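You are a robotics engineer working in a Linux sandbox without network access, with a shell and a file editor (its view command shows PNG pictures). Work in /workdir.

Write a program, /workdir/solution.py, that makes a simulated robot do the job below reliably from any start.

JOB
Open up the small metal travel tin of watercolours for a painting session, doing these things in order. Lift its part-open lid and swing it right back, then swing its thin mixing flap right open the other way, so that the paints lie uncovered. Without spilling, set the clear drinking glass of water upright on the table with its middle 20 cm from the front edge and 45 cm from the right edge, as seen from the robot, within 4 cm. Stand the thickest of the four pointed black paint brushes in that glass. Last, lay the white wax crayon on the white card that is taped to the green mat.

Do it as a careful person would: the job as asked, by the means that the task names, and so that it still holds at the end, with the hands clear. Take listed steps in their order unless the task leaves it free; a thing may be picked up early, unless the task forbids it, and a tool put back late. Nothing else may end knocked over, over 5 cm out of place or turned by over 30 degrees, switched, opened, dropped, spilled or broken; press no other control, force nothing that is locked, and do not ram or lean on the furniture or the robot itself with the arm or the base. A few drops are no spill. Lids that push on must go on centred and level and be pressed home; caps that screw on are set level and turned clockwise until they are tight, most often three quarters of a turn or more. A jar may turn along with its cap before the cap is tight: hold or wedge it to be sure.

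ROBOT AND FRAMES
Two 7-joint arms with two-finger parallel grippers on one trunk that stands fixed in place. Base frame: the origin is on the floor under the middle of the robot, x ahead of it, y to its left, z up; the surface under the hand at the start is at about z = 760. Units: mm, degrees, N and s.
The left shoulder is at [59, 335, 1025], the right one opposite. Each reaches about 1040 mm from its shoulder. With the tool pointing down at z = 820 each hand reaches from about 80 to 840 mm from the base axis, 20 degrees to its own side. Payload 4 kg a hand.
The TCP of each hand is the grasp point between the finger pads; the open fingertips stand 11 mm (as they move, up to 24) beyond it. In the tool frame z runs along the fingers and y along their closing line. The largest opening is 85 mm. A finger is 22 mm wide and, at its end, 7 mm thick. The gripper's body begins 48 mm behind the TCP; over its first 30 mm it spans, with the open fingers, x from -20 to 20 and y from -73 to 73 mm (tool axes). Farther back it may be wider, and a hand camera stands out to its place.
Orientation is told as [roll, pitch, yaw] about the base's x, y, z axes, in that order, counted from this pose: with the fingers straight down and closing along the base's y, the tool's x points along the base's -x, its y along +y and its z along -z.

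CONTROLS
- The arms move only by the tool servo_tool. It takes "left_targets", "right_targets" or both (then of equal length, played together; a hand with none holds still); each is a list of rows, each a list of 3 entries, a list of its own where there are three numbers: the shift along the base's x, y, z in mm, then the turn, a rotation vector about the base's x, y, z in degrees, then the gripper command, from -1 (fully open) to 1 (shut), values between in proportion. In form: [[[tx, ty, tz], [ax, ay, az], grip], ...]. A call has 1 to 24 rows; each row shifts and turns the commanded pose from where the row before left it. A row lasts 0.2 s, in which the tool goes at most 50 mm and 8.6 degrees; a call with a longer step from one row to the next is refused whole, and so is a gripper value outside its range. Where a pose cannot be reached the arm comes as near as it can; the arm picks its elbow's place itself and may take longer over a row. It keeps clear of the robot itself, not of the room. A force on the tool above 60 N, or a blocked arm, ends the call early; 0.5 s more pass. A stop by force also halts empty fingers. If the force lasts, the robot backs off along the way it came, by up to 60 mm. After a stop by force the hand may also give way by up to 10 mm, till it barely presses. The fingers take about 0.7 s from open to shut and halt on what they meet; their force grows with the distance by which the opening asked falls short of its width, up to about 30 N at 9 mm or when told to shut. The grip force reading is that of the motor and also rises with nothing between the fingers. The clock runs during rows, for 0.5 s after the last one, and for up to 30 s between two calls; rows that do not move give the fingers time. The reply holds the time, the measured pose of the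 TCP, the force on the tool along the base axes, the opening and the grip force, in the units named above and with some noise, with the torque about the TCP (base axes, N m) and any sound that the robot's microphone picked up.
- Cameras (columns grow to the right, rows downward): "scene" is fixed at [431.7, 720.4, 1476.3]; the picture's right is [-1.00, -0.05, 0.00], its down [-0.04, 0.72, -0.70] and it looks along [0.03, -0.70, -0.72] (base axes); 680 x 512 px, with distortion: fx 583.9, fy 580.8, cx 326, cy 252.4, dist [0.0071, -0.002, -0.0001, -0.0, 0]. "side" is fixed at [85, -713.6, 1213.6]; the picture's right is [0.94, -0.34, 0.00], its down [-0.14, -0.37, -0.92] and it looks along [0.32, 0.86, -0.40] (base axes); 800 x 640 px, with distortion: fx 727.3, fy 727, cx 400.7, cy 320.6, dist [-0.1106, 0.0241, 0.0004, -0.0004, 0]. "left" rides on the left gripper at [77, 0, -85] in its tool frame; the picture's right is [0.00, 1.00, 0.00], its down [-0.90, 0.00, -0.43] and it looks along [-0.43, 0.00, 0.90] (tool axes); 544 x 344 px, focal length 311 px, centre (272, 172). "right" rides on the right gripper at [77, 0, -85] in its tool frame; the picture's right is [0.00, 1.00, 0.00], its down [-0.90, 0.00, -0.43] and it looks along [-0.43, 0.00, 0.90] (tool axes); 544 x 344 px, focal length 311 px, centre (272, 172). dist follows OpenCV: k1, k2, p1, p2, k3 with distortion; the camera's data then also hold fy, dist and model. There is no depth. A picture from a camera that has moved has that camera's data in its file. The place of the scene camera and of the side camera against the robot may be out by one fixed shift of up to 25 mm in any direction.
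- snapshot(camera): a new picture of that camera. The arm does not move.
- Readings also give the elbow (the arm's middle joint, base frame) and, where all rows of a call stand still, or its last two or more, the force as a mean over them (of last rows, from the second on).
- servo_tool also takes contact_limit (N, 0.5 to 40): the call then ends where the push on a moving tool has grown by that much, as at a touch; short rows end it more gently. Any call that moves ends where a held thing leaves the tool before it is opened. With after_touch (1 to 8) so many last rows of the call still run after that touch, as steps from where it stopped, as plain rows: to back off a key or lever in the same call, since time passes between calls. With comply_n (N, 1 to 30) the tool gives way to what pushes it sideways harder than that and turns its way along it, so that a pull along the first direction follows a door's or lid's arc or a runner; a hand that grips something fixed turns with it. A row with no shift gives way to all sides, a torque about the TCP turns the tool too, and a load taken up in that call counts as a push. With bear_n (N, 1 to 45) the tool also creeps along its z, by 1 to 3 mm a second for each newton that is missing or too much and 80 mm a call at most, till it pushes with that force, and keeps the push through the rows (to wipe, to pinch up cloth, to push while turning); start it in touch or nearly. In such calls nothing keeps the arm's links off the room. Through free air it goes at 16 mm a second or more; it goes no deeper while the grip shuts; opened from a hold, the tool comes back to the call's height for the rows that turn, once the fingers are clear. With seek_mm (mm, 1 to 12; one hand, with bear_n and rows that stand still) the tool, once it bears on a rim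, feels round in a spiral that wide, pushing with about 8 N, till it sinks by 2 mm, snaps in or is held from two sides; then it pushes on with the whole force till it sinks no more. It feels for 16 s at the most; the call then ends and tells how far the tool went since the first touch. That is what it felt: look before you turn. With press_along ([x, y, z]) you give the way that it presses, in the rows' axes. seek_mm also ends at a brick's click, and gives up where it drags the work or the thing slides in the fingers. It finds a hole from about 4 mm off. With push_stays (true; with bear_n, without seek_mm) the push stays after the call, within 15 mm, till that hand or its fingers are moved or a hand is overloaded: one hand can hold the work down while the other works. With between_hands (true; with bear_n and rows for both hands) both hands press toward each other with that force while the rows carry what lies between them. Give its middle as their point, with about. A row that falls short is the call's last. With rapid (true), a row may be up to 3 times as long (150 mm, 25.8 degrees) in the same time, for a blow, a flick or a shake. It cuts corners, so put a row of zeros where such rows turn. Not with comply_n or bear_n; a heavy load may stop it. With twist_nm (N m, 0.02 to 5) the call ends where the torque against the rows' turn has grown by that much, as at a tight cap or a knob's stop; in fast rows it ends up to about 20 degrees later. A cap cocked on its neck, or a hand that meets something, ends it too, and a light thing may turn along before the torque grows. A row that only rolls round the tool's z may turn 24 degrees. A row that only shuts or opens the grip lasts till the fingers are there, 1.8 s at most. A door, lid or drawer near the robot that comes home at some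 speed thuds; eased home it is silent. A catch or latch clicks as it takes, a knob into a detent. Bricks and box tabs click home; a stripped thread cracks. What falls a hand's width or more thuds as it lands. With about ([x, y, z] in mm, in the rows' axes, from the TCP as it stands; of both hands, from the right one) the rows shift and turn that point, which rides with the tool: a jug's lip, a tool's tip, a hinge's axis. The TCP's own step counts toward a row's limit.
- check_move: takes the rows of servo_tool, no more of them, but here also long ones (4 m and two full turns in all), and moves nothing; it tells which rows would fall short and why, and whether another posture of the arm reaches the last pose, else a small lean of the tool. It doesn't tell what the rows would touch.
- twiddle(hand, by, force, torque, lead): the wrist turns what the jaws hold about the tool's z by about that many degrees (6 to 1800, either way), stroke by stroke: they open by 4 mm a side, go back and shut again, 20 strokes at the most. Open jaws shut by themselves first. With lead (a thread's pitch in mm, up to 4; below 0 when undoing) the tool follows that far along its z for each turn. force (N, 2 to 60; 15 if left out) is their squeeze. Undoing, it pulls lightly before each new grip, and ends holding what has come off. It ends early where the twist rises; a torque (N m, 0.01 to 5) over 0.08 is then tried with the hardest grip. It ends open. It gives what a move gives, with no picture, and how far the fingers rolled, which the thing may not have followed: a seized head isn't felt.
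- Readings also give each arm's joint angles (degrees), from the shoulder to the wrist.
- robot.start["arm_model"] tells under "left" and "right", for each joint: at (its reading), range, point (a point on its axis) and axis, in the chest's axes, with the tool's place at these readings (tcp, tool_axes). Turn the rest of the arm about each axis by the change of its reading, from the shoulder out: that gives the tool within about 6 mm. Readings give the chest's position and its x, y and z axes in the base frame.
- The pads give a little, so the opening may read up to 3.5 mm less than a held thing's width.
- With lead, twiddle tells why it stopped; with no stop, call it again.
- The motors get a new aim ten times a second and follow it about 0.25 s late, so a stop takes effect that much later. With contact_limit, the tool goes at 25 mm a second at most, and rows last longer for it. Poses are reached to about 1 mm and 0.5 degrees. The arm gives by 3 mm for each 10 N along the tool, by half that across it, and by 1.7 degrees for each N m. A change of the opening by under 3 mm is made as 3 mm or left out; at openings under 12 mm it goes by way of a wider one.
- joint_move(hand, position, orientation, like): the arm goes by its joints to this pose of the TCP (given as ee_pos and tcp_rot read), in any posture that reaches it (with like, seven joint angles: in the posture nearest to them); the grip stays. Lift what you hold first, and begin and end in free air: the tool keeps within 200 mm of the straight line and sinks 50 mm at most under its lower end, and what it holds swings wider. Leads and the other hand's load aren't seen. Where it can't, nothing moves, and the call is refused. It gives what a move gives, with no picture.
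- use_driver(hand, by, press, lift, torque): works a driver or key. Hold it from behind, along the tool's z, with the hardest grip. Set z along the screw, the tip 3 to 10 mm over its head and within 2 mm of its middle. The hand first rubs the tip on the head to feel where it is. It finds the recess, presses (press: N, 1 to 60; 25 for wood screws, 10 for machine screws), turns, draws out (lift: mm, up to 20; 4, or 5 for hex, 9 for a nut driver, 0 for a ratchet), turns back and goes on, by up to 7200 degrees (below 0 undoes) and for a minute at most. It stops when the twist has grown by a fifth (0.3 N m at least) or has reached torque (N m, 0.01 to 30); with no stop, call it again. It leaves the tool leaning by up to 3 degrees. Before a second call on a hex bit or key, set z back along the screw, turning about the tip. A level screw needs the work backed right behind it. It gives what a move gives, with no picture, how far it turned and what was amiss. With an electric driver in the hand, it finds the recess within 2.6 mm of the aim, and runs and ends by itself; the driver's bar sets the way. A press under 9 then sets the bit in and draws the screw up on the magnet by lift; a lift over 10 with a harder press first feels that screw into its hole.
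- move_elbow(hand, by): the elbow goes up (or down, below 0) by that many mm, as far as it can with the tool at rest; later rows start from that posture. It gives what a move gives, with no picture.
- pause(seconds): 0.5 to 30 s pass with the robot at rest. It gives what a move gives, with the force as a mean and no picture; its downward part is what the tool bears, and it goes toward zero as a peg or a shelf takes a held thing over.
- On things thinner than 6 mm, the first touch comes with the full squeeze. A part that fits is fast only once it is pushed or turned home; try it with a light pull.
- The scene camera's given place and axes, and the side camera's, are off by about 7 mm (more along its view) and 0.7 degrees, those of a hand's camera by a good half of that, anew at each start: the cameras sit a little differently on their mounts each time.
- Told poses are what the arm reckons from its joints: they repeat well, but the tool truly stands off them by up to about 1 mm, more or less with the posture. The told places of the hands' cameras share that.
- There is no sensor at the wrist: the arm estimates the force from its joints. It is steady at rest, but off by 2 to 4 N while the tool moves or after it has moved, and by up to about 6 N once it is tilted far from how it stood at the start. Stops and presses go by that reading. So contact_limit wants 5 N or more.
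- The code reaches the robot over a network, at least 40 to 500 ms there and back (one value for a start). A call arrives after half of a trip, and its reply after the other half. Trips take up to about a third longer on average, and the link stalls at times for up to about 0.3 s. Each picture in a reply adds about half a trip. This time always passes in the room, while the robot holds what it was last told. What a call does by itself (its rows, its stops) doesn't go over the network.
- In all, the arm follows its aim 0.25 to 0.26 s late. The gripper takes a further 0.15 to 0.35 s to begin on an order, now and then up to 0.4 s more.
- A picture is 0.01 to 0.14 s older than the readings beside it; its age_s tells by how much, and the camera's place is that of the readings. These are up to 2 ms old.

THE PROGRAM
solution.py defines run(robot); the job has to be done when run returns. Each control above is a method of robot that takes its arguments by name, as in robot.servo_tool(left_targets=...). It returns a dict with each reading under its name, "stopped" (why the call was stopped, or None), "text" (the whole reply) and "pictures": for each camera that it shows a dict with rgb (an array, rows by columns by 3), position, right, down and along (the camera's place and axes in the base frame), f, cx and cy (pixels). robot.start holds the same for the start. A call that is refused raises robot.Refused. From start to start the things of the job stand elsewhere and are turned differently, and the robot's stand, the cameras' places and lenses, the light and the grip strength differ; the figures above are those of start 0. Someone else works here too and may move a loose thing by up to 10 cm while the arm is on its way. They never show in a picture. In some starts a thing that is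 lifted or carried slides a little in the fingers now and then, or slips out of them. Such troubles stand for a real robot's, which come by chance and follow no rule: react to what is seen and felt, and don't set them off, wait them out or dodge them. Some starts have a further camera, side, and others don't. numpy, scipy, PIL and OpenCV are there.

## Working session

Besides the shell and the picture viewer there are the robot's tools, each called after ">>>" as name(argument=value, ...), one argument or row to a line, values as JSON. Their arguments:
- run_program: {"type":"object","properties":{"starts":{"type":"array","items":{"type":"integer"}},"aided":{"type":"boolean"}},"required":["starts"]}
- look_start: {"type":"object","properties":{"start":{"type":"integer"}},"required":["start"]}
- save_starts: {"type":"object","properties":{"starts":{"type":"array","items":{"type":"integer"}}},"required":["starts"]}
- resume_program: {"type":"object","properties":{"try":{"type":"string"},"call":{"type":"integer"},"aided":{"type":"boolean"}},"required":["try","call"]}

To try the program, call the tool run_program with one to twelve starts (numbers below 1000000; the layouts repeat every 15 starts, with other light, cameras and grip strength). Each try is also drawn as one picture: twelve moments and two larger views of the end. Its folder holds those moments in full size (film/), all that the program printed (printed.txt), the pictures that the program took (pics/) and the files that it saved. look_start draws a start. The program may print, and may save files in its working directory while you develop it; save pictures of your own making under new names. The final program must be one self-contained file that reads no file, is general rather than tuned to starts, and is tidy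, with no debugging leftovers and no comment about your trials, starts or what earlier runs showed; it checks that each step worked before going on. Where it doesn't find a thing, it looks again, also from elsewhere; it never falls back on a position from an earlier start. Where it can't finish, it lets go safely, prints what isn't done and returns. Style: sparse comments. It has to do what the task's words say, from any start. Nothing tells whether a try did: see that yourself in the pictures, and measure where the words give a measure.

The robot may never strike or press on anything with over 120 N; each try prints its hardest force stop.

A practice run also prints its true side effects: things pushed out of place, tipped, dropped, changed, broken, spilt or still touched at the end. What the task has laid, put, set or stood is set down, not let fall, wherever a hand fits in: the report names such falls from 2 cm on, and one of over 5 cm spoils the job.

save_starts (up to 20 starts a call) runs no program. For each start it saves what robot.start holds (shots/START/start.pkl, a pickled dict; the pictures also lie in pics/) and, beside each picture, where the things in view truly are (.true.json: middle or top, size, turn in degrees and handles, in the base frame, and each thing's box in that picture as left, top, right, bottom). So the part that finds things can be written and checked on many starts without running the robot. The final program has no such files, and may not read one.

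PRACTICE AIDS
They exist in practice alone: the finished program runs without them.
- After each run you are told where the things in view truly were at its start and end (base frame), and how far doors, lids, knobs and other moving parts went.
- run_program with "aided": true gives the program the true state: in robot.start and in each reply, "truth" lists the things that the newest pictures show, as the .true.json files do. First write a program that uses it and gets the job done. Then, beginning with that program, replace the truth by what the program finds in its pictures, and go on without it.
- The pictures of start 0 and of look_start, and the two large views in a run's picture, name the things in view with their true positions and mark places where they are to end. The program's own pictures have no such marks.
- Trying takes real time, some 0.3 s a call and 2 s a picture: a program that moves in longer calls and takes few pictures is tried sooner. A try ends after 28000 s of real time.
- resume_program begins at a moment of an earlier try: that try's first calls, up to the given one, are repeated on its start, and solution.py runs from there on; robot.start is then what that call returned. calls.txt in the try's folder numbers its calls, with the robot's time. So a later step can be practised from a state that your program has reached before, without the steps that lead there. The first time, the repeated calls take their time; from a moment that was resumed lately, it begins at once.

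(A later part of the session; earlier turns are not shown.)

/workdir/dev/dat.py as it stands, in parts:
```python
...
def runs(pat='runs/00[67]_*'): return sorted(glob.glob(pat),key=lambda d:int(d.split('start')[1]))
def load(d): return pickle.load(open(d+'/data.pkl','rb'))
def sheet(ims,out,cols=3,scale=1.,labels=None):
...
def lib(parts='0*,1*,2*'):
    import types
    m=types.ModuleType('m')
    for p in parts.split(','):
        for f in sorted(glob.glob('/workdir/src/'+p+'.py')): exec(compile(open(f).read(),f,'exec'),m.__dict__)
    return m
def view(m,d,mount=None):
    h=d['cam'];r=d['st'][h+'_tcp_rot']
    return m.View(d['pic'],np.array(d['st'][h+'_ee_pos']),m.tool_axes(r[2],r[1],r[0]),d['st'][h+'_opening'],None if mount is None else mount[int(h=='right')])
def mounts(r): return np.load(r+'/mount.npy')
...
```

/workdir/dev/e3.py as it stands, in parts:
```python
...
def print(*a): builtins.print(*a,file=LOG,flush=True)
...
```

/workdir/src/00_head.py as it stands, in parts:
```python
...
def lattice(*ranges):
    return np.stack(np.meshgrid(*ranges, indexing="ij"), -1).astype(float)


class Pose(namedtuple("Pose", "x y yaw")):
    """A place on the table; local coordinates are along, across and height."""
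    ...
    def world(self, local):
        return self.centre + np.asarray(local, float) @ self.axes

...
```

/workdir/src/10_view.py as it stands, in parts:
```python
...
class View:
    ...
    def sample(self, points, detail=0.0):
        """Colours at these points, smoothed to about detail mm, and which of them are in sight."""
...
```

```bash
cd /workdir && cat src/20_detect.py dev/dat.py dev/t_det.py
```

```text
# ---------------------------------------------------------------- what the things look like

GLASS_RADIUS, GLASS_RIM, GLASS_HEIGHT, GLASS_FLOOR = 40.0, 38.5, 92.0, 12.0
CARD_SIZE, CARD_HEIGHT = (140.0, 108.0), 4.0

# Tin frame: x from the flap's hinge to the lid's. A leaf's side is the sign of its hinge's x.
Leaf = namedtuple("Leaf", "name side length half_width depth")
LID, FLAP = Leaf("lid", 1, 71.0, 61.0, 5.0), Leaf("flap", -1, 62.0, 56.0, 0.0)
HINGE_OFFSET, HINGE_HEIGHT, PAINT_HEIGHT = 34.0, 13.0, 10.0
PANS = [((-18, -47), (104, 53, 37)), ((-18, -31), (46, 50, 73)), ((-18, -14.5), (85, 44, 54)),
        ((-18, 7.5), (233, 143, 7)), ((-18, 27), (59, 48, 71)), ((-18, 48), (120, 38, 46)),
        ((17, -45), (42, 68, 56)), ((17, -25), (215, 41, 39)), ((17, -8.5), (96, 103, 30)),
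        ((17, 9.5), (38, 50, 121)), ((17, 27.5), (183, 129, 19)), ((17, 47), (34, 60, 65))]
WARM_PANS = [PANS[3][0], PANS[7][0]]


def chroma(colours):
    red, green, blue = np.moveaxis(np.asarray(colours, np.float32), -1, 0)
    return np.stack([red - green, (red + green) / 2 - blue], -1)


def peaks(grid, response, count, floor):
    tops = np.argwhere((response >= cv2.dilate(response, disc(4))) & (response > floor))
    order = np.argsort(-response[tuple(tops.T)])[:count]
    return [grid.points[i, j] for i, j in tops[order]]


def spots(view, height, weights, count):
    """Small patches that stand out from their surroundings in this mix of red, green and blue."""
    grid = Grid.workspace(2.0)
    colours, seen = view.sample(grid.points + height * UP, grid.step)
    mix = colours @ np.array(weights, np.float32)
    return peaks(grid, (blur(mix, 1.6) - blur(mix, 5.0)) * seen, count, 6.0)


def laid_out(poses, local):
    poses = np.asarray(poses, float).reshape((-1, 3) + (1,) * (local.ndim - 1))
    cos, sin = np.cos(np.radians(poses[:, 2])), np.sin(np.radians(poses[:, 2]))
    x = poses[:, 0] + cos * local[..., 0] - sin * local[..., 1]
    y = poses[:, 1] + sin * local[..., 0] + cos * local[..., 1]
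    return np.stack([x, y, np.broadcast_to(TABLE + local[..., 2], x.shape)], -1)


class Pattern:
    """A thing that is found by scoring poses against a picture."""

    def refine(self, view, pose, steps=(4.0, 2.0, 1.0, 0.4)):
        moves = lattice(*[(0, -1, 1)] * 3).reshape(-1, 3)
        pose = Pose(*pose)
        for step in steps:
            for _ in range(8):
                pivot = pose.world([self.pivot, 0, 0])
                trials = [(*(pivot[:2] + move[:2] - self.pivot * heading(pose.yaw + move[2])[:2]), pose.yaw + move[2])
                          for move in moves * step]
                scores = self.score(view, trials)
                pose = Pose(*trials[scores.argmax()])
                if scores.argmax() == 0:
                    break
        return float(scores.max()), pose

    def search(self, view):
        """Likely poses in one picture as (score, pose), the best first."""
        starts = []
        for spot, anchors in self.clues(view):
            trials = [(*(spot[:2] - np.array(anchor) @ Pose(0, 0, yaw).axes[:2, :2]), yaw)
                      for anchor in anchors for yaw in range(0, 360, 5)]
            scores = self.score(view, trials)
            starts.append((scores.max(), trials[scores.argmax()]))
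        return sorted((self.refine(view, pose) for _, pose in sorted(starts, reverse=True)[:6]), reverse=True)


class Paints(Pattern):
    name, pivot, sure = "tin", 0.0, 0.75

    def __init__(self):
        self.local = lattice(np.arange(-30, 31, 2.5), np.arange(-60, 61, 2.5), [PAINT_HEIGHT])[:, :, 0]
        tint = sum(np.clip(((7.5, 6.0) - np.abs(self.local[..., :2] - place)) / 3 + 0.5, 0, 1).prod(-1)[..., None]
                   * chroma(colour) for place, colour in PANS)
        self.tint = tint - tint.mean((0, 1))

    def clues(self, view):
        return [(spot, WARM_PANS) for spot in spots(view, PAINT_HEIGHT, (1, 0, -1), 24)]

    def score(self, view, poses):
        colours, seen = view.sample(laid_out(poses, self.local), 2.5)
        tint = chroma(colours) * seen[..., None]
        tint -= tint.mean((1, 2), keepdims=True)
        power = (tint ** 2).mean((1, 2, 3)) + 2.0
        return (tint * self.tint).mean((1, 2, 3)) / np.sqrt(power * (self.tint ** 2).mean())


class Stick(Pattern):
    """A thin round thing lying down; x runs toward its point."""

    def __init__(self, name, outline, stripes, split, clues, sure):
        self.name, self.marks, self.sure = name, clues, sure
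        self.ends = outline[0][0], outline[-1][0]
        self.radius = max(radius for _, radius in outline)
        self.pivot = split
        along, across = np.arange(self.ends[0] - 8, self.ends[1] + 9, 2.0), np.arange(-12, 13, 2.0)
        self.local = lattice(along, across, [self.radius])[:, :, 0]
        radii = np.interp(along, *np.transpose(outline), left=-9, right=-9)
        self.cover = np.clip((radii[:, None] - np.abs(across)) / 4 + 0.5, 0, 1)[..., None].astype(np.float32)
        starts, colours = zip(*stripes)
        body = np.array(colours, np.float32)[np.searchsorted(starts, along, "right") - 1]
        self.body = self.cover * blur(body[:, None, :], 0.7)
        self.parts = [along < split, along >= split]
        self.blend = np.linspace(0, 1, len(across), dtype=np.float32)[:, None]

    def line(self, pose, height=0.0):
        return pose.world(lattice(np.linspace(*self.ends, 16), [0], [height])[:, 0, 0])

    def clues(self, view):
        return [(spot, [(x, 0) for x in anchors]) for weights, anchors in self.marks
                for spot in spots(view, self.radius, weights, 30)]

    def score(self, view, poses):
        """The share of the contrast to the ground on both sides that the thing explains, in its worse part."""
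        colours, seen = view.sample(laid_out(poses, self.local), 3.0)
        ground = colours[:, :, :1] * (1 - self.blend) + colours[:, :, -1:] * self.blend
        seen = seen.all(2)
        body = self.body * seen[..., None, None]
        rest = colours - (1 - self.cover) * ground
        gain = np.clip((rest * body).sum((1, 2, 3)) / ((body ** 2).sum((1, 2, 3)) + 1), 0.45, 1.5)
        misfit = ((rest - gain[:, None, None, None] * body) ** 2).mean((2, 3)) * seen
        contrast = ((colours - ground) ** 2).mean((2, 3)) * seen
        shares = [(contrast - misfit)[:, part].mean(1) / (contrast[:, part].mean(1) + 10.0)
                  * np.minimum(1.0, 2.0 * seen[:, part].mean(1)) for part in self.parts]
        return 0.75 * np.min(shares, 0) + 0.25 * np.max(shares, 0)


WAX, PRINT = (210, 210, 205), (135, 135, 132)
TIN = Paints()
BRUSH = Stick("brush", [(-113, 1.7), (-30, 5.4), (30, 5.5), (78, 4.6), (91, 6.0), (100, 4.5), (112, 0.5)],
              [(-200, (48, 48, 49)), (30, (115, 112, 105)), (39, (150, 147, 139)), (78, (180, 122, 44)),
               (100, (150, 100, 45))],
              split=78, clues=[((1, 0, -1), [89])], sure=0.5)
CRAYON = Stick("crayon", [(-45, 4.2), (30, 4.2), (44, 1.5)],
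               [(-200, WAX), (-38, PRINT), (-26, WAX), (10, PRINT), (22, WAX)],
               split=-8, clues=[((0.3, 0.4, 0.3), [-20, -8, 4, 28]), ((-0.3, -0.4, -0.3), [-32, 16])], sure=0.6)


def leaf_point(tin, leaf, angle, radius, across=0.0):
    angle = np.radians(angle)
    return tin.world(np.stack(np.broadcast_arrays(leaf.side * (HINGE_OFFSET - radius * np.cos(angle)), across,
                                                  HINGE_HEIGHT + radius * np.sin(angle)), -1))


def leaf_scores(views, tin, leaf):
    angles = np.arange(40.0, 181.0, 1.0)[:, None]
    across = np.linspace(-1, 1, 16) * (leaf.half_width - 7)
    radii = np.linspace(0.3, 0.9, 8) * leaf.length
    edges = [leaf_point(tin, leaf, angles, leaf.length, across)]
    edges += [leaf_point(tin, leaf, angles, radii, side * leaf.half_width) for side in (-1, 1)]
    total = 0.0
    for edge in edges:
        strength, count = 0.0, 2.0
        for view in views:
            sight = edge - view.position
            normal = np.cross(sight, edge[:, -1:] - edge[:, :1])
            size = np.maximum(1.5, 1.5 * np.linalg.norm(sight, axis=-1, keepdims=True) / view.focal)
            normal *= size / np.linalg.norm(normal, axis=-1, keepdims=True)
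            (first, seen), (second, _) = view.sample(edge + normal), view.sample(edge - normal)
            step = np.abs(np.log((first.mean(-1) + 15) / (second.mean(-1) + 15)))
            strength = strength + (np.minimum(step, 0.6) * seen).sum(1)
            count = count + seen.sum(1)
        total = total + np.sqrt(strength / count)
    return angles[:, 0], total


def rim_scores(view, grid):
    """How much of a circle like the glass's rim runs round each place, and how much of it is in sight."""
    colours, seen = view.sample(grid.points + (GLASS_HEIGHT - 1) * UP, grid.step)
    shade = blur(np.log(colours.mean(-1) + 15.0), 0.7)
    slope = np.gradient(shade)
    slope = slope[0] + 1j * slope[1]
    lines = slope ** 2 / (np.abs(slope) ** 2 + 0.02 ** 2) * seen
    half = int(45 / grid.step)
    offsets = lattice(*[np.arange(-half, half + 1) * grid.step] * 2) @ [1, 1j]
    ring = np.exp(-0.5 * ((np.abs(offsets) - GLASS_RIM) / 1.3) ** 2)
    ring /= ring.sum()
    radial = ring * np.exp(2j * np.angle(offsets))

    def gather(image, kernel):
        return cv2.filter2D(image.astype(np.float32), -1, kernel.astype(np.float32), borderType=cv2.BORDER_CONSTANT)

    solid = (colours.max(-1) > 130) | (np.abs(chroma(colours)).max(-1) > 25)
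    solid = cv2.dilate(cv2.erode(solid.astype(np.uint8), disc(round(2 / grid.step))), disc(round(6 / grid.step)))
    clear = np.clip((0.9 - gather(solid * seen, ring) / (gather(seen, ring) + 0.01)) / 0.3, 0, 1)
    return (gather(lines.real, radial.real) + gather(lines.imag, radial.imag)) * clear, gather(seen, ring)
import pickle,glob,numpy as np,cv2
def runs(pat='runs/00[67]_*'): return sorted(glob.glob(pat),key=lambda d:int(d.split('start')[1]))
def load(d): return pickle.load(open(d+'/data.pkl','rb'))
def sheet(ims,out,cols=3,scale=1.,labels=None):
    ims=[np.ascontiguousarray(np.clip(i,0,255).astype(np.uint8)) for i in ims]
    ims=[cv2.cvtColor(i,cv2.COLOR_GRAY2RGB) if i.ndim==2 else i for i in ims]
    ims=[cv2.resize(i,None,fx=scale,fy=scale,interpolation=cv2.INTER_AREA if scale<1 else cv2.INTER_CUBIC) for i in ims]
    h=max(i.shape[0] for i in ims);w=max(i.shape[1] for i in ims)
    W=np.zeros((h*((len(ims)+cols-1)//cols),w*cols,3),np.uint8)
    for k,i in enumerate(ims):
        if labels: cv2.putText(i,str(labels[k]),(3,12),0,.4,(255,255,0),1)
        W[h*(k//cols):h*(k//cols)+i.shape[0],w*(k%cols):w*(k%cols)+i.shape[1]]=i
    cv2.imwrite(out,W[...,::-1])
def lib(parts='0*,1*,2*'):
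    import types
    m=types.ModuleType('m')
    for p in parts.split(','):
        for f in sorted(glob.glob('/workdir/src/'+p+'.py')): exec(compile(open(f).read(),f,'exec'),m.__dict__)
    return m
def view(m,d,mount=None):
    h=d['cam'];r=d['st'][h+'_tcp_rot']
    return m.View(d['pic'],np.array(d['st'][h+'_ee_pos']),m.tool_axes(r[2],r[1],r[0]),d['st'][h+'_opening'],None if mount is None else mount[int(h=='right')])
def mounts(r): return np.load(r+'/mount.npy')
np.set_printoptions(suppress=True,precision=2,linewidth=200)
from dat import *
import sys,time,collections
m=lib()
which=sys.argv[1]
pat,name,tags={'tin':(m.TIN,None,'A B C D tin_hi tin_lo tin_lid tin_open'),'brush':(m.BRUSH,'thick paint brush','A B C D brush1000 brush900 crayon_laid'),'crayon':(m.CRAYON,'white wax crayon','A B C D crayon1020 crayon900 crayon810 crayon786 crayon_laid tin_open brush_top')}[which]
T=collections.defaultdict(list);F=[];t0=time.time();n=0
for r in runs():
    for d in load(r):
        if d['tag'] not in tags.split(): continue
        v=view(m,d,mounts(r));K=d['truth'];n+=1
        tp=m.Pose(*K[name]['centre'][:2],K[name]['yaw']) if name else m.Pose(*(np.array(K['watercolour tin lid']['pivot'])-34*m.heading(-11))[:2],-11)
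        vis=v.sample(m.laid_out([tp],pat.local))[1].mean()
        res=pat.search(v)
        good=[(s,p) for s,p in res if m.apart(p,tp)<22];bad=[(s,p) for s,p in res if m.apart(p,tp)>=22]
        if good: s,p=good[0];T[d['tag']].append((s,*tp.local(p.centre)[:2],m.wrap(p.yaw-tp.yaw),vis))
        elif vis>.8: print('MISS',r,d['tag'],d['cam'],round(vis,2),pat.refine(v,tp)[0])
        if bad: F.append((round(bad[0][0],2),r[-7:],d['tag'],d['cam'],np.round(bad[0][1]).tolist(),round(m.apart(bad[0][1],tp))))
for t,a in T.items():
    a=np.array(a);print(t,len(a),'score',np.sort(a[:,0])[[0,min(1,len(a)-1),len(a)//2,-1]],'mean',a[:,1:4].mean(0),'max',abs(a[:,1:4]).max(0),'vis of worst',a[a[:,0].argmin(),4].round(2))
for f in sorted(F,reverse=True)[:8]: print(f)
print((time.time()-t0)/n)
```

```bash
cd /workdir && cat dev/base0.py dev/e3.py; cat dev/kin.py; cat mont.py; nproc; free -g
```

```text
import numpy as np
from scipy.spatial.transform import Rotation as Rot
R0=np.diag([-1.,1,-1]); UP=np.array([0,0,1.])
def ori(r,p,y): return Rot.from_euler('xyz',[r,p,y],degrees=True).as_matrix()@R0
def turn(v): return Rot.from_rotvec(v,degrees=True).as_matrix()
def head(a): return np.array([np.cos(np.radians(a)),np.sin(np.radians(a)),0])
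class Arm:
    def __init__(s,robot,name,W): s.robot=robot;s.name=name;s.W=W;s.grip=-1.
    def rd(s,k): return s.W['st'][s.name+'_'+k]
    @property
    def pos(s): return np.array(s.rd('ee_pos'))
    @property
    def R(s): return ori(*s.rd('tcp_rot'))
    def send(s,rows,tag='',**kw):
        for i in range(0,len(rows),24):
            r=s.robot.servo_tool(**{s.name+'_targets':rows[i:i+24]},**kw); s.W['st']=r
            extra={k:v for k,v in r.items() if not k.startswith(('left','right','chest','pictures','truth','text','time'))}
            print(f"{r['time']:6.1f} {s.name} {tag}",s.pos,s.rd('tcp_rot'),'F',s.rd('wrist_force'),'w',s.rd('opening'),s.rd('grasp_force'),'q',np.round(s.rd('joint angles')).astype(int),{k:v for k,v in extra.items() if v and k!='stopped'} or '')
            if r['stopped']: break
        return r
    def path(s,wps,speed=200,spin=40,tag='',**kw):
        p,R=s.pos,s.R;rows=[]
        for q,Q in wps:
            Q=R if Q is None else Q
            d=np.array(q)-p; rv=Rot.from_matrix(Q@R.T).as_rotvec(degrees=True)
            n=int(max(np.linalg.norm(d)/(speed*.2),np.linalg.norm(rv)/(spin*.2)))+1
            rows+=[[(d/n).tolist(),(rv/n).tolist(),s.grip]]*n; p,R=np.array(q),Q
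        return s.send(rows,tag+str(np.round(p,1)),**kw)
    def go(s,p,R=None,**kw): return s.path([(p,R)],**kw)
    def jaws(s,w):
        s.grip=float(1-2*w/85); return s.send([[[0,0,0],[0,0,0],s.grip]],'jaws')
    def still(s,n=2): return s.send([[[0,0,0],[0,0,0],s.grip]]*n,'still')
def truth(robot,cam,name):
    r=robot.snapshot(camera=cam)
    for t in r['truth']:
        if t['name']==name and 'centre' in t: return t
def T0(robot,name):
    for t in robot.start['truth']:
        if t['name']==name and 'centre' in t: return t
import builtins,pickle
LOG=open('log.txt','w')
def print(*a): builtins.print(*a,file=LOG,flush=True)
np.set_printoptions(suppress=True,precision=1)
DATA=[]
def run(robot):
    try: job(robot)
    finally: pickle.dump(DATA,open('data.pkl','wb'))
def job(robot):
    W={'st':robot.start}; L=Arm(robot,'left',W); Rr=Arm(robot,'right',W); K={}
    for t in robot.start['truth']:
        if 'centre' in t: K[t['name']]=t
    def shot(cam,tag,name=None):
        r=robot.snapshot(camera=cam)
        for t in r['truth']:
            if 'centre' in t: K[t['name']]=t
        DATA.append(dict(tag=tag,cam=cam,pic=r['pictures'][cam],st={k:v for k,v in W['st'].items() if k.startswith(('left','right'))},truth=dict(K)))
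        if name:
            t=K[name];print('   TRUTH',tag,name,t['centre'],t.get('yaw'),t.get('tilt'),t.get('now'),'' if any(x['name']==name for x in r['truth']) else 'UNSEEN');return t
    def rows(A,p,yaw,lean=0):
        p0=A.pos;R=A.R;n=int(max((abs(yaw-A.yaw)**2+abs(lean-A.lean)**2)**.5/7.5,np.linalg.norm(p-p0)/40))+1;out=[]
        for k in range(1,n+1):
            Q=ori(0,A.lean+(lean-A.lean)*k/n,A.yaw+(yaw-A.yaw)*k/n)
            out.append([((p-p0)/n).tolist(),Rot.from_matrix(Q@R.T).as_rotvec(degrees=True).tolist(),A.grip]);R=Q
        A.yaw,A.lean=yaw,lean
        return out+[[[0,0,0],[0,0,0],A.grip]]*2
    def mv(A,p,yaw,lean=0): A.send(rows(A,np.array(p,float),yaw,lean),'mv'+str(np.round(p)))
    def both(p,yaw,lean,tag):
        a=rows(L,np.array(p),yaw,lean);b=rows(Rr,np.array(p)*[1,-1,1],-yaw,lean);n=max(len(a),len(b))
        a+=a[-1:]*(n-len(a));b+=b[-1:]*(n-len(b))
        r=W['st']=robot.servo_tool(left_targets=a,right_targets=b);print(tag,r['stopped'],L.pos,L.rd('tcp_rot'),L.rd('joint angles'),Rr.pos,Rr.rd('tcp_rot'),Rr.rd('joint angles'))
        shot('left',tag);shot('right',tag)
    L.yaw=L.lean=Rr.yaw=Rr.lean=0
    both([310,250,1160],8,0,'A')
    both([480,185,1060],90,0,'B')
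    both([450,220,1020],180,0,'C')
    both([620,170,1080],180,25,'D')
    H=np.array(K['watercolour tin lid']['pivot']); u=head(-11); goal=H*[1,1,0]+[-245,-110,0]
    card=H*[1,1,0]+[32,236,764]
    mv(L,[380,450,1100],150)
    A=Rr;A.jaws(0)
    R=ori(0,25,-191); z=R[:,2]
    def arc(H,u,th,r,depth):
        t=np.radians(th); d=-np.cos(t)*u+np.sin(t)*UP; n=-np.sin(t)*u-np.cos(t)*UP
        return H+r*d+n*(11*abs(R[:,0]@n)-depth)-25*z
    tip=H-41*u+UP*54
    mv(A,tip-25*z+[0,0,100],-191,25);shot('right','tin_hi')
    mv(A,tip-25*z+[0,0,30],-191,25);shot('right','tin_lo')
    A.go(tip-25*z,R,speed=60)
    A.path([(arc(H,u,th,50,5),R) for th in range(75,151,15)],speed=30,contact_limit=8)
    mv(A,tip-25*z+[30,0,50],-191,25);shot('right','tin_lid','watercolour tin lid')
    F=H-68*u
    p=arc(F,-u,85,50,0)+18*u
    A.go(p,R,speed=60)
    A.path([(arc(F,-u,th,48,0),R) for th in range(90,151,15)],speed=30,contact_limit=8)
    A.go(A.pos+[0,0,30])
    mv(A,tip-25*z+[-15,0,130],-191,25);shot('right','tin_open','mixing flap')
    A.jaws(85)
    n='brush glass'
    for z in (1000,930,875,875):
        g=np.array(K[n]['centre'])*[1,1,0]
        mv(A,g+[0,0,z],-120); shot('right','glass%d'%z,n)
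    A.go(g+[0,0,830],contact_limit=6,speed=25)
    A.jaws(0);shot('right','glass_held',n)
    A.go(g+[0,0,850],speed=30);A.still()
    for f in (.5,1):
        A.go(g+(goal-g)*f+[0,0,850],speed=60);A.still();shot('right','glass_carry',n)
    A.go(goal+[0,0,827],contact_limit=6,speed=12)
    A.jaws(85);A.go(goal+[0,0,930],speed=60);A.still()
    goal=np.array(shot('right','glass_set',n)['centre'])*[1,1,0]
    n='thick paint brush'
    if K[n]['centre'][1]>60:
        mv(A,A.pos+[0,0,70],-120);mv(A,[380,-450,1100],-150);A=L
    A.jaws(30)
    def wind(y): return (y+10)%360-10 if A is L else (y-10)%360-350
    def bp():
        t=K[n];d=head(t['yaw']);return np.array(t['centre'])*[1,1,0]-28*d,d,wind(t['yaw']+180)
    p,d,y=bp();mv(A,p+70*d+[0,0,1000],y);shot(A.name,'brush1000',n)
    p,d,y=bp();mv(A,p+70*d+[0,0,900],y);shot(A.name,'brush900',n)
    p,d,y=bp();mv(A,p+[0,0,900],y);mv(A,p+[0,0,810],y);shot(A.name,'brush810',n)
    p,d,y=bp();A.go(p+[0,0,786],contact_limit=6,speed=25);shot(A.name,'brush786',n)
    if np.linalg.norm(bp()[0]-p)>5:
        mv(A,p+[0,0,900],y);p,d,y=bp();mv(A,p+[0,0,900],y);mv(A,p+[0,0,810],y);A.go(p+[0,0,786],contact_limit=6,speed=25)
    A.jaws(0)
    A.go(A.pos+[0,0,20],speed=50);shot(A.name,'brush_held',n)
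    A.go(A.pos+[0,0,130]);az=240 if A is L else -25
    e=head(az);R=ori(0,-54,az);R1=ori(0,-62,az)
    def tcp(tip,R): return tip-140.5*R[:,0]-21*R[:,2]
    mv(A,goal+40*e+[0,0,1010],az);shot(A.name,'brush_swung',n)
    mv(A,tcp(goal+[0,0,875],R1),az,-62);shot(A.name,'brush_over',n)
    A.go(tcp(goal-20*e+[0,0,790],R1),R1,speed=50)
    A.go(tcp(goal-27*e+[0,0,773],R),R,speed=20,contact_limit=6);A.lean=-54;shot(A.name,'brush_in',n)
    A.jaws(30)
    A.go(A.pos-70*R[:,2],speed=60);A.still();shot(A.name,'brush_left',n)
    mv(A,A.pos+[0,0,80],az,-54);mv(A,goal+30*e+[0,0,1020],az);shot(A.name,'brush_top',n)
    if A is Rr: mv(A,[380,-450,1100],-60)
    A=L;A.jaws(30);n='white wax crayon'
    def cp():
        t=K[n];return np.array(t['centre'])*[1,1,0],(t['yaw']-100)%180+100
    for z in (1020,900,810):
        p,y=cp();mv(A,p+[0,0,z],y);shot('left','crayon%d'%z,n)
    A.go(p+[0,0,786],contact_limit=6,speed=25);shot('left','crayon786',n);shot('scene','scene',n)
    if np.linalg.norm(cp()[0]-p)>5:
        mv(A,p+[0,0,1000],y);shot('left','crayon_lost',n);p,y=cp()
        if np.linalg.norm(p-goal)<150: return
        mv(A,p+[0,0,900],y);mv(A,p+[0,0,810],y);A.go(p+[0,0,786],contact_limit=6,speed=25)
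    A.jaws(0)
    A.go(A.pos+[0,0,30],speed=50);shot('left','crayon_held',n)
    mv(A,card+[-15,0,50],194 if card[0]<780 else 104);shot('left','crayon_over',n)
    A.go(card+[-15,0,23],contact_limit=5,speed=15)
    A.jaws(30);mv(A,A.pos+[-60,0,130],A.yaw);shot('left','crayon_laid',n)
import numpy as np,pickle
from scipy.spatial.transform import Rotation as Rot
exec(open('dev/base0.py').read())
M=pickle.load(open('shots/0/start.pkl','rb'))['arm_model']
def fk(h,q):
    m=M[h];R=np.eye(3);t=np.zeros(3);P=[];A=[]
    for p,a,d in zip(np.array(m['point']),np.array(m['axis']),np.array(q)-m['at']):
        P.append(R@p+t);A.append(R@a);Q=turn(a*d);t=R@(p-Q@p)+t;R=R@Q
    return R@m['tcp']+t+[0,0,1025],R@np.array(m['tool_axes']).T,np.array(P)+[0,0,1025],np.array(A)
def ik(h,q,p,R,q3=-33):
    q=np.array(q,float)
    for i in range(30):
        x,Q,P,A=fk(h,q)
        J=np.vstack([np.cross(A,x-P).T/300,A.T,[[0,0,.05,0,0,0,0]]])
        e=np.r_[(p-x)/300,Rot.from_matrix(R@Q.T).as_rotvec(),.05*np.radians(q3-q[2])]
        q+=np.clip(np.degrees(np.linalg.solve(J.T@J+1e-4*np.eye(7),J.T@e)),-10,10)
    return q,np.linalg.norm(p-x),P[3]
if __name__=='__main__':
  for h,azs in (('left',(10,40,180,210,230,250,270)),('right',(-20,-40,-60,-80,-110,-140))):
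    for g in ([420,-100,0],[520,-50,0],[520,-150,0]):
      for az in azs:
        q=M[h]['at'];g=np.array(g,float);p=g+40*head(az)
        for f in np.linspace(0,1,15): q,e,el=ik(h,q,p+[0,0,1000],ori(0,0,az*f))
        q0=q;m6=999
        for f in np.linspace(0,1,12): q,e,el=ik(h,q,p+[0,0,1015],ori(0,-62*f,az));m6=min(m6,abs(q[5]))
        q1=q;e1=e
        for f in np.linspace(0,1,6): q,e,el=ik(h,q,p+[0,0,1015-115*f],ori(0,-62+8*f,az));m6=min(m6,abs(q[5]))
        print(h,g[:2],az,'q7v',int(q0[6]),q1.astype(int),q.astype(int),'min6',int(m6),'err',int(e1),int(e))
import sys
from PIL import Image, ImageDraw
def mont(files,out,cols=2,scale=1.0):
    ims=[Image.open(f).convert('RGB') for f in files]
    ims=[i.resize((int(i.width*scale),int(i.height*scale)),Image.LANCZOS) for i in ims]
    w=max(i.width for i in ims);h=max(i.height for i in ims)
    W=Image.new('RGB',(w*cols,h*((len(ims)+cols-1)//cols)))
    for k,(i,f) in enumerate(zip(ims,files)):
        ImageDraw.Draw(i).text((2,2),f[-34:],fill=(255,255,0))
        W.paste(i,(w*(k%cols),h*(k//cols)))
    W.save(out)
if __name__=='__main__':
    mont(sys.argv[4:],sys.argv[1],int(sys.argv[2]),float(sys.argv[3]))
2
               total        used        free      shared  buff/cache   available
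Mem:               3           0           3           0           0           3
Swap:              0           0           0
```

View /workdir/start0/pics/000_scene.png

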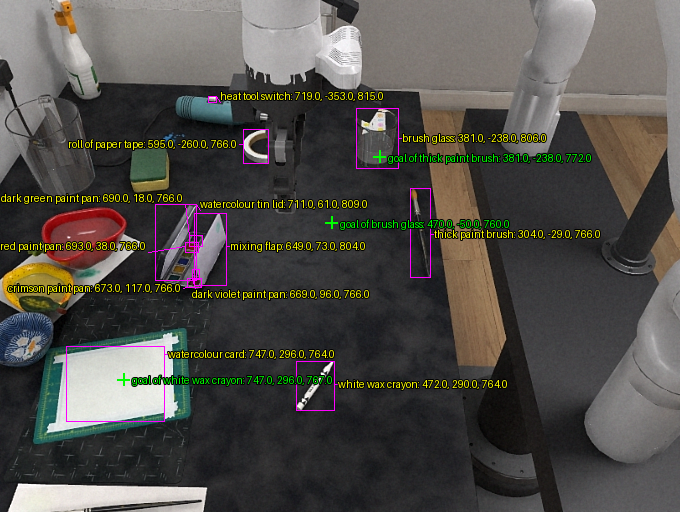

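```bash
cd /workdir && cat > dev/t_show.py <<'E'
from dat import *
import sys
r=sys.argv[1];tags=sys.argv[2].split(',')
D=[d for d in load(r) if d['tag'] in tags]
sheet([d['pic']['rgb'] for d in D],'v/a.png',int(sys.argv[3]),float(sys.argv[4]),[d['tag']+' '+d['cam'] for d in D])
E
PYTHONPATH=dev python dev/t_show.py runs/007_start4 A,B,C,D 2 1; cat tab.py; python tab.py | head -40
```

```text
import json,glob,pickle,sys
for s in sorted(int(p.split('/')[1]) for p in glob.glob('shots/*')):
    T={}
    for f in glob.glob(f'shots/{s}/pics/*.true.json'):
        for t in json.load(open(f))['things']:
            T[t['name']+('' if 'centre' in t else '_top')]=t
    d=pickle.load(open(f'shots/{s}/start.pkl','rb'))
    print('==',s,list(d['pictures']),d['left_ee_pos'],d['left_tcp_rot'],d['right_ee_pos'],d['right_tcp_rot'],d['chest position'],d['pictures']['left']['f'],d['pictures']['left']['rgb'].shape)
    for n in ['watercolour tin lid','mixing flap']:
        t=T.get(n); print('  ',n,t and (t['pivot'],t['axis'],t['now'],t['handles']))
    for n in ['brush glass','thick paint brush','white wax crayon','watercolour card']:
        t=T.get(n); print('  ',n,t and (t['centre'],t['size'],t['yaw']))
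    t=T.get('front of the craft table_top'); print('  ',t)
    if s==0: print(list(T))
== 0 ['scene', 'right', 'left', 'side'] [506.9, 195.5, 1054.3] [0.0, -0.1, 0.0] [525.7, -135.6, 1005.8] [-0.1, -0.1, 0.1] [0.0, 0.0, 1024.7] 310.9 (344, 544, 3)
   watercolour tin lid ([715.0, 60.0, 773.0], [0.19, 0.98, 0.0], 70.0, [[693.0, 64.0, 840.0]])
   mixing flap ([648.0, 73.0, 773.0], [-0.19, -0.98, 0.0], 85.0, [[652.0, 72.0, 834.0]])
   brush glass ([381.0, -238.0, 806.0], [80.0, 78.0, 92.0], 127.0)
   thick paint brush ([304.0, -29.0, 766.0], [225.0, 11.0, 11.0], -87.0)
   white wax crayon ([472.0, 290.0, 764.0], [88.0, 8.0, 8.0], -120.0)
   watercolour card ([747.0, 296.0, 764.0], [108.0, 140.0, 0.0], -76.0)
   {'name': 'front of the craft table', 'top': [405.0, 250.0, 760.0], 'size': [1460.0, 240.0], 'yaw': -90.0}
['watercolour tin lid', 'mixing flap', 'brush glass', 'front of the craft table_top', 'thick paint brush', 'brush glass_top', 'white wax crayon', 'watercolour card', 'roll of paper tape', 'brown paint pan', 'dark indigo paint pan', 'dark green paint pan', 'red paint pan', 'crimson paint pan', 'dark violet paint pan', 'heat tool switch']
== 1 ['scene', 'right', 'left', 'side'] [473.4, 266.2, 1003.2] [0.0, 0.1, 0.0] [518.7, -160.3, 988.7] [0.0, 0.1, 0.0] [0.1, 0.1, 1024.7] 310.9 (344, 544, 3)
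   watercolour tin lid ([765.0, 60.0, 773.0], [0.19, 0.98, 0.0], 70.0, [[743.0, 64.0, 840.0]])
   mixing flap ([698.0, 73.0, 773.0], [-0.19, -0.98, 0.0], 85.0, [[702.0, 72.0, 834.0]])
   brush glass ([571.0, -16.0, 806.0], [80.0, 78.0, 92.0], 78.0)
   thick paint brush ([555.0, 217.0, 766.0], [225.0, 11.0, 11.0], -104.0)
   white wax crayon ([418.0, 159.0, 764.0], [88.0, 8.0, 8.0], -9.0)
   watercolour card ([797.0, 296.0, 764.0], [108.0, 140.0, 0.0], -76.0)
   {'name': 'front of the craft table', 'top': [455.0, 250.0, 760.0], 'size': [1460.0, 240.0], 'yaw': -90.0}
== 2 ['scene', 'right', 'left', 'side'] [498.3, 218.4, 1017.9] [-0.1, 0.0, 0.1] [409.5, -209.8, 1090.7] [0.0, -0.1, -0.1] [-0.0, -0.1, 1024.7] 310.9 (344, 544, 3)
   watercolour tin lid ([715.0, 10.0, 773.0], [0.19, 0.98, 0.0], 70.0, [[693.0, 14.0, 840.0]])
   mixing flap ([648.0, 23.0, 773.0], [-0.19, -0.98, 0.0], 85.0, [[652.0, 22.0, 834.0]])
   brush glass ([481.0, -194.0, 806.0], [80.0, 78.0, 92.0], -167.0)
   thick paint brush ([445.0, 244.0, 766.0], [225.0, 11.0, 11.0], -8.0)
   white wax crayon ([459.0, 39.0, 764.0], [88.0, 8.0, 8.0], -144.0)
   watercolour card ([747.0, 246.0, 764.0], [108.0, 140.0, 0.0], -76.0)
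   {'name': 'front of the craft table', 'top': [405.0, 200.0, 760.0], 'size': [1460.0, 240.0], 'yaw': -90.0}
== 3 ['scene', 'right', 'left', 'side'] [433.9, 151.6, 1078.8] [0.0, 0.0, 0.0] [513.3, -180.1, 1009.1] [-0.1, -0.2, 0.0] [-0.1, 0.2, 1024.8] 310.9 (344, 544, 3)
   watercolour tin lid ([715.0, -40.0, 773.0], [0.19, 0.98, 0.0], 70.0, [[693.0, -36.0, 840.0]])
   mixing flap ([648.0, -27.0, 773.0], [-0.19, -0.98, 0.0], 85.0, [[652.0, -28.0, 834.0]])
   brush glass ([447.0, -253.0, 806.0], [80.0, 78.0, 92.0], 168.0)
   thick paint brush ([416.0, 183.0, 766.0], [225.0, 11.0, 11.0], 152.0)
   white wax crayon ([445.0, 327.0, 764.0], [88.0, 8.0, 8.0], 70.0)
   watercolour card ([747.0, 196.0, 764.0], [108.0, 140.0, 0.0], -76.0)
   {'name': 'front of the craft table', 'top': [405.0, 150.0, 760.0], 'size': [1460.0, 240.0], 'yaw': -90.0}
== 4 ['scene', 'right', 'left', 'side'] [424.5, 178.6, 1093.1] [0.0, 0.0, 0.1] [474.2, -266.1, 1068.3] [0.0, -0.1, 0.0] [0.0, -0.1, 1024.9] 310.9 (344, 544, 3)
   watercolour tin lid ([765.0, 10.0, 773.0], [0.19, 0.98, 0.0], 70.0, [[743.0, 14.0, 840.0]])
   mixing flap ([698.0, 23.0, 773.0], [-0.19, -0.98, 0.0], 85.0, [[702.0, 22.0, 834.0]])
   brush glass ([552.0, -455.0, 806.0], [80.0, 78.0, 92.0], -23.0)
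   thick paint brush ([415.0, -140.0, 766.0], [225.0, 11.0, 11.0], -86.0)
   white wax crayon ([346.0, 308.0, 764.0], [88.0, 8.0, 8.0], -111.0)
   watercolour card ([797.0, 246.0, 764.0], [108.0, 140.0, 0.0], -76.0)Traceback (most recent call last):
  File "/workdir/dev/t_show.py", line 1, in <module>
    from dat import *
  File "/workdir/dev/dat.py", line 1, in <module>
    import pickle,glob,numpy as np,cv2
ModuleNotFoundError: No module named 'cv2'
```

View /workdir/v/a.png

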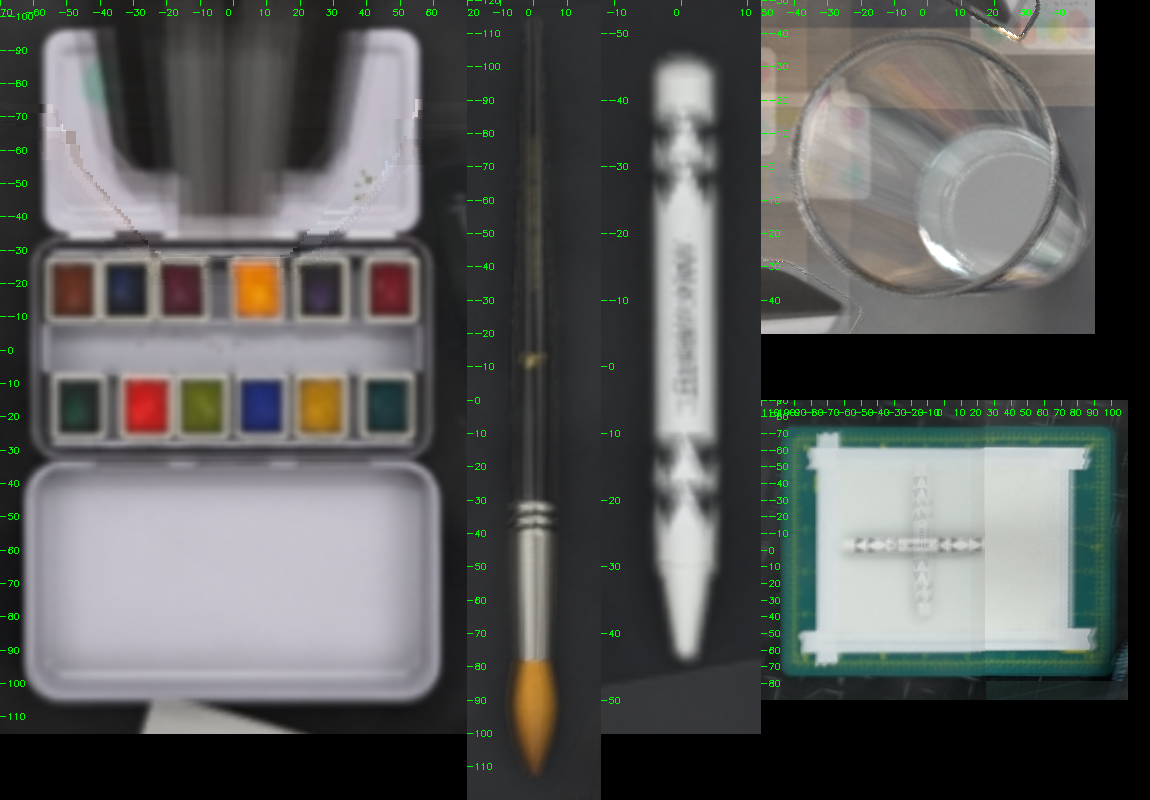

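```bash
cd /workdir && echo $PYTHONPATH; python dev/t_show.py runs/007_start4 A,B,C,D 2 1; python - <<'E'
import json,glob
for s in range(15):
    T={}
    for f in glob.glob(f'shots/{s}/pics/*.true.json'):
        for t in json.load(open(f))['things']:
            if 'centre' in t: T[t['name']]=t
    p=T['watercolour tin lid']['pivot'];dx,dy=p[0]-715,p[1]-60
    print(s,(dx,dy),'goal',(470+dx,-50+dy),*[(n[:5],T[n]['centre'][:2],T[n]['yaw']) for n in ['brush glass','thick paint brush','white wax crayon'] if n in T])
E
```

```text
0 (0.0, 0.0) goal (470.0, -50.0) ('brush', [381.0, -238.0], 127.0) ('thick', [304.0, -29.0], -87.0) ('white', [472.0, 290.0], -120.0)
1 (50.0, 0.0) goal (520.0, -50.0) ('brush', [571.0, -16.0], 78.0) ('thick', [555.0, 217.0], -104.0) ('white', [418.0, 159.0], -9.0)
2 (0.0, -50.0) goal (470.0, -100.0) ('brush', [481.0, -194.0], -167.0) ('thick', [445.0, 244.0], -8.0) ('white', [459.0, 39.0], -144.0)
3 (0.0, -100.0) goal (470.0, -150.0) ('brush', [447.0, -253.0], 168.0) ('thick', [416.0, 183.0], 152.0) ('white', [445.0, 327.0], 70.0)
4 (50.0, -50.0) goal (520.0, -100.0) ('brush', [552.0, -455.0], -23.0) ('thick', [415.0, -140.0], -86.0) ('white', [346.0, 308.0], -111.0)
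5 (50.0, -100.0) goal (520.0, -150.0) ('brush', [531.0, -209.0], -5.0) ('thick', [376.0, -151.0], 116.0) ('white', [580.0, 58.0], -150.0)
6 (-50.0, -50.0) goal (420.0, -100.0) ('brush', [374.0, -257.0], -16.0) ('thick', [324.0, 50.0], -51.0) ('white', [381.0, 369.0], 0.0)
7 (0.0, -50.0) goal (470.0, -100.0) ('brush', [387.0, -134.0], -159.0) ('thick', [459.0, 194.0], -125.0) ('white', [507.0, 328.0], 171.0)
8 (0.0, 0.0) goal (470.0, -50.0) ('brush', [525.0, -78.0], -96.0) ('thick', [395.0, 99.0], 131.0) ('white', [485.0, 452.0], 90.0)
9 (-50.0, -50.0) goal (420.0, -100.0) ('brush', [392.0, -166.0], -62.0) ('thick', [462.0, 190.0], 178.0) ('white', [423.0, 428.0], 80.0)
10 (-50.0, -100.0) goal (420.0, -150.0) ('brush', [456.0, -475.0], -70.0) ('thick', [440.0, 139.0], -5.0) ('white', [291.0, 155.0], 80.0)
11 (0.0, -100.0) goal (470.0, -150.0) ('brush', [429.0, -176.0], -16.0) ('thick', [474.0, 101.0], -90.0) ('white', [454.0, 286.0], -159.0)
12 (-50.0, -50.0) goal (420.0, -100.0) ('brush', [359.0, -92.0], -108.0) ('thick', [340.0, 38.0], 170.0) ('white', [416.0, 324.0], -163.0)
13 (0.0, -100.0) goal (470.0, -150.0) ('brush', [338.0, -225.0], -1.0) ('thick', [396.0, -4.0], -83.0) ('white', [458.0, 178.0], 113.0)
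14 (0.0, -50.0) goal (470.0, -100.0) ('brush', [511.0, -93.0], -94.0) ('thick', [303.0, 79.0], 98.0) ('white', [463.0, 221.0], 48.0)
```

View /workdir/v/a.png

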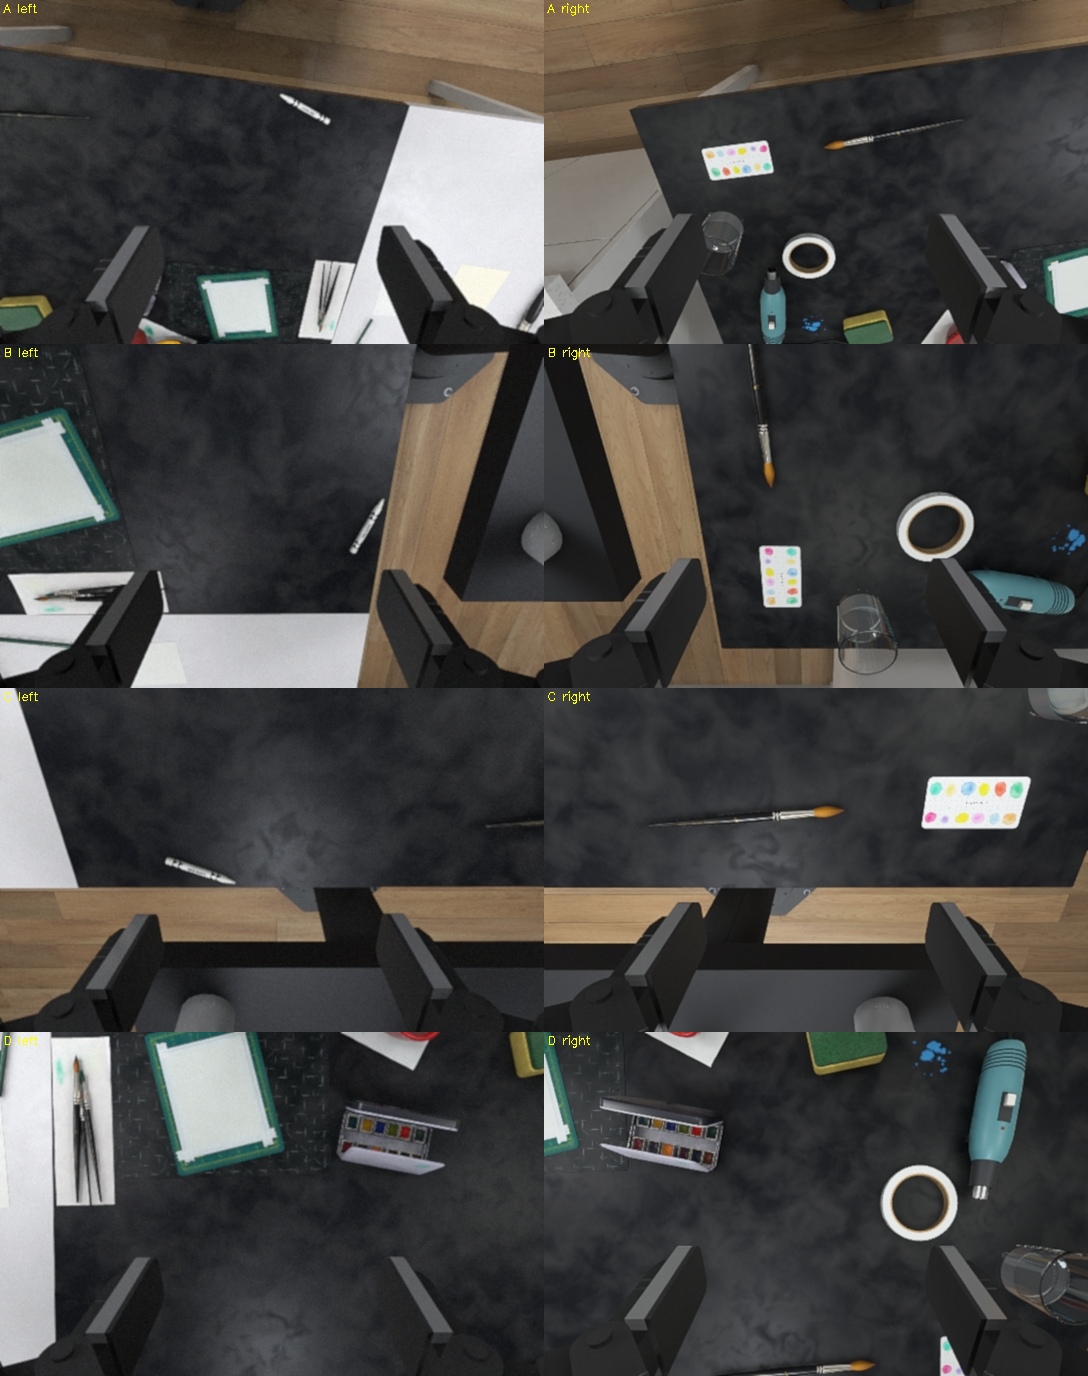

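```bash
cd /workdir && cat > dev/t_strip.py <<'E'
from dat import *
import sys
m=lib()
ims=[];lab=[]
loc=m.lattice(np.arange(-60,60,.5),np.arange(-14,14,.5),[4.])[:,:,0]
for r in runs():
    for d in load(r):
        if d['tag'] not in ('A','crayon900','crayon786','crayon_laid') or d['cam']!='left': continue
        v=view(m,d,mounts(r));t=d['truth']['white wax crayon']
        c,s=v.sample(m.Pose(*t['centre'][:2],t['yaw']).world(loc+[0,0,t['centre'][2]-764]))
        c[~s,0]=90
        ims.append(c);lab.append(d['tag'][-4:])
sheet(ims,'v/a.png',22,1,lab)
ims=[];lab=[]
loc=m.lattice(np.arange(-125,125,.8),np.arange(-20,20,.8),[5.5])[:,:,0]
for r in runs():
    for d in load(r):
        if d['tag'] not in ('brush1000','brush900','brush810','brush786'): continue
        v=view(m,d,mounts(r));t=d['truth']['thick paint brush']
        c,s=v.sample(m.Pose(*t['centre'][:2],t['yaw']).world(loc))
        c[~s,0]=90
        ims.append(c*1.3);lab.append(d['tag'][-4:])
sheet(ims,'v/b.png',24,1,lab)
E
python dev/t_strip.py
```

```text
(no output)
```

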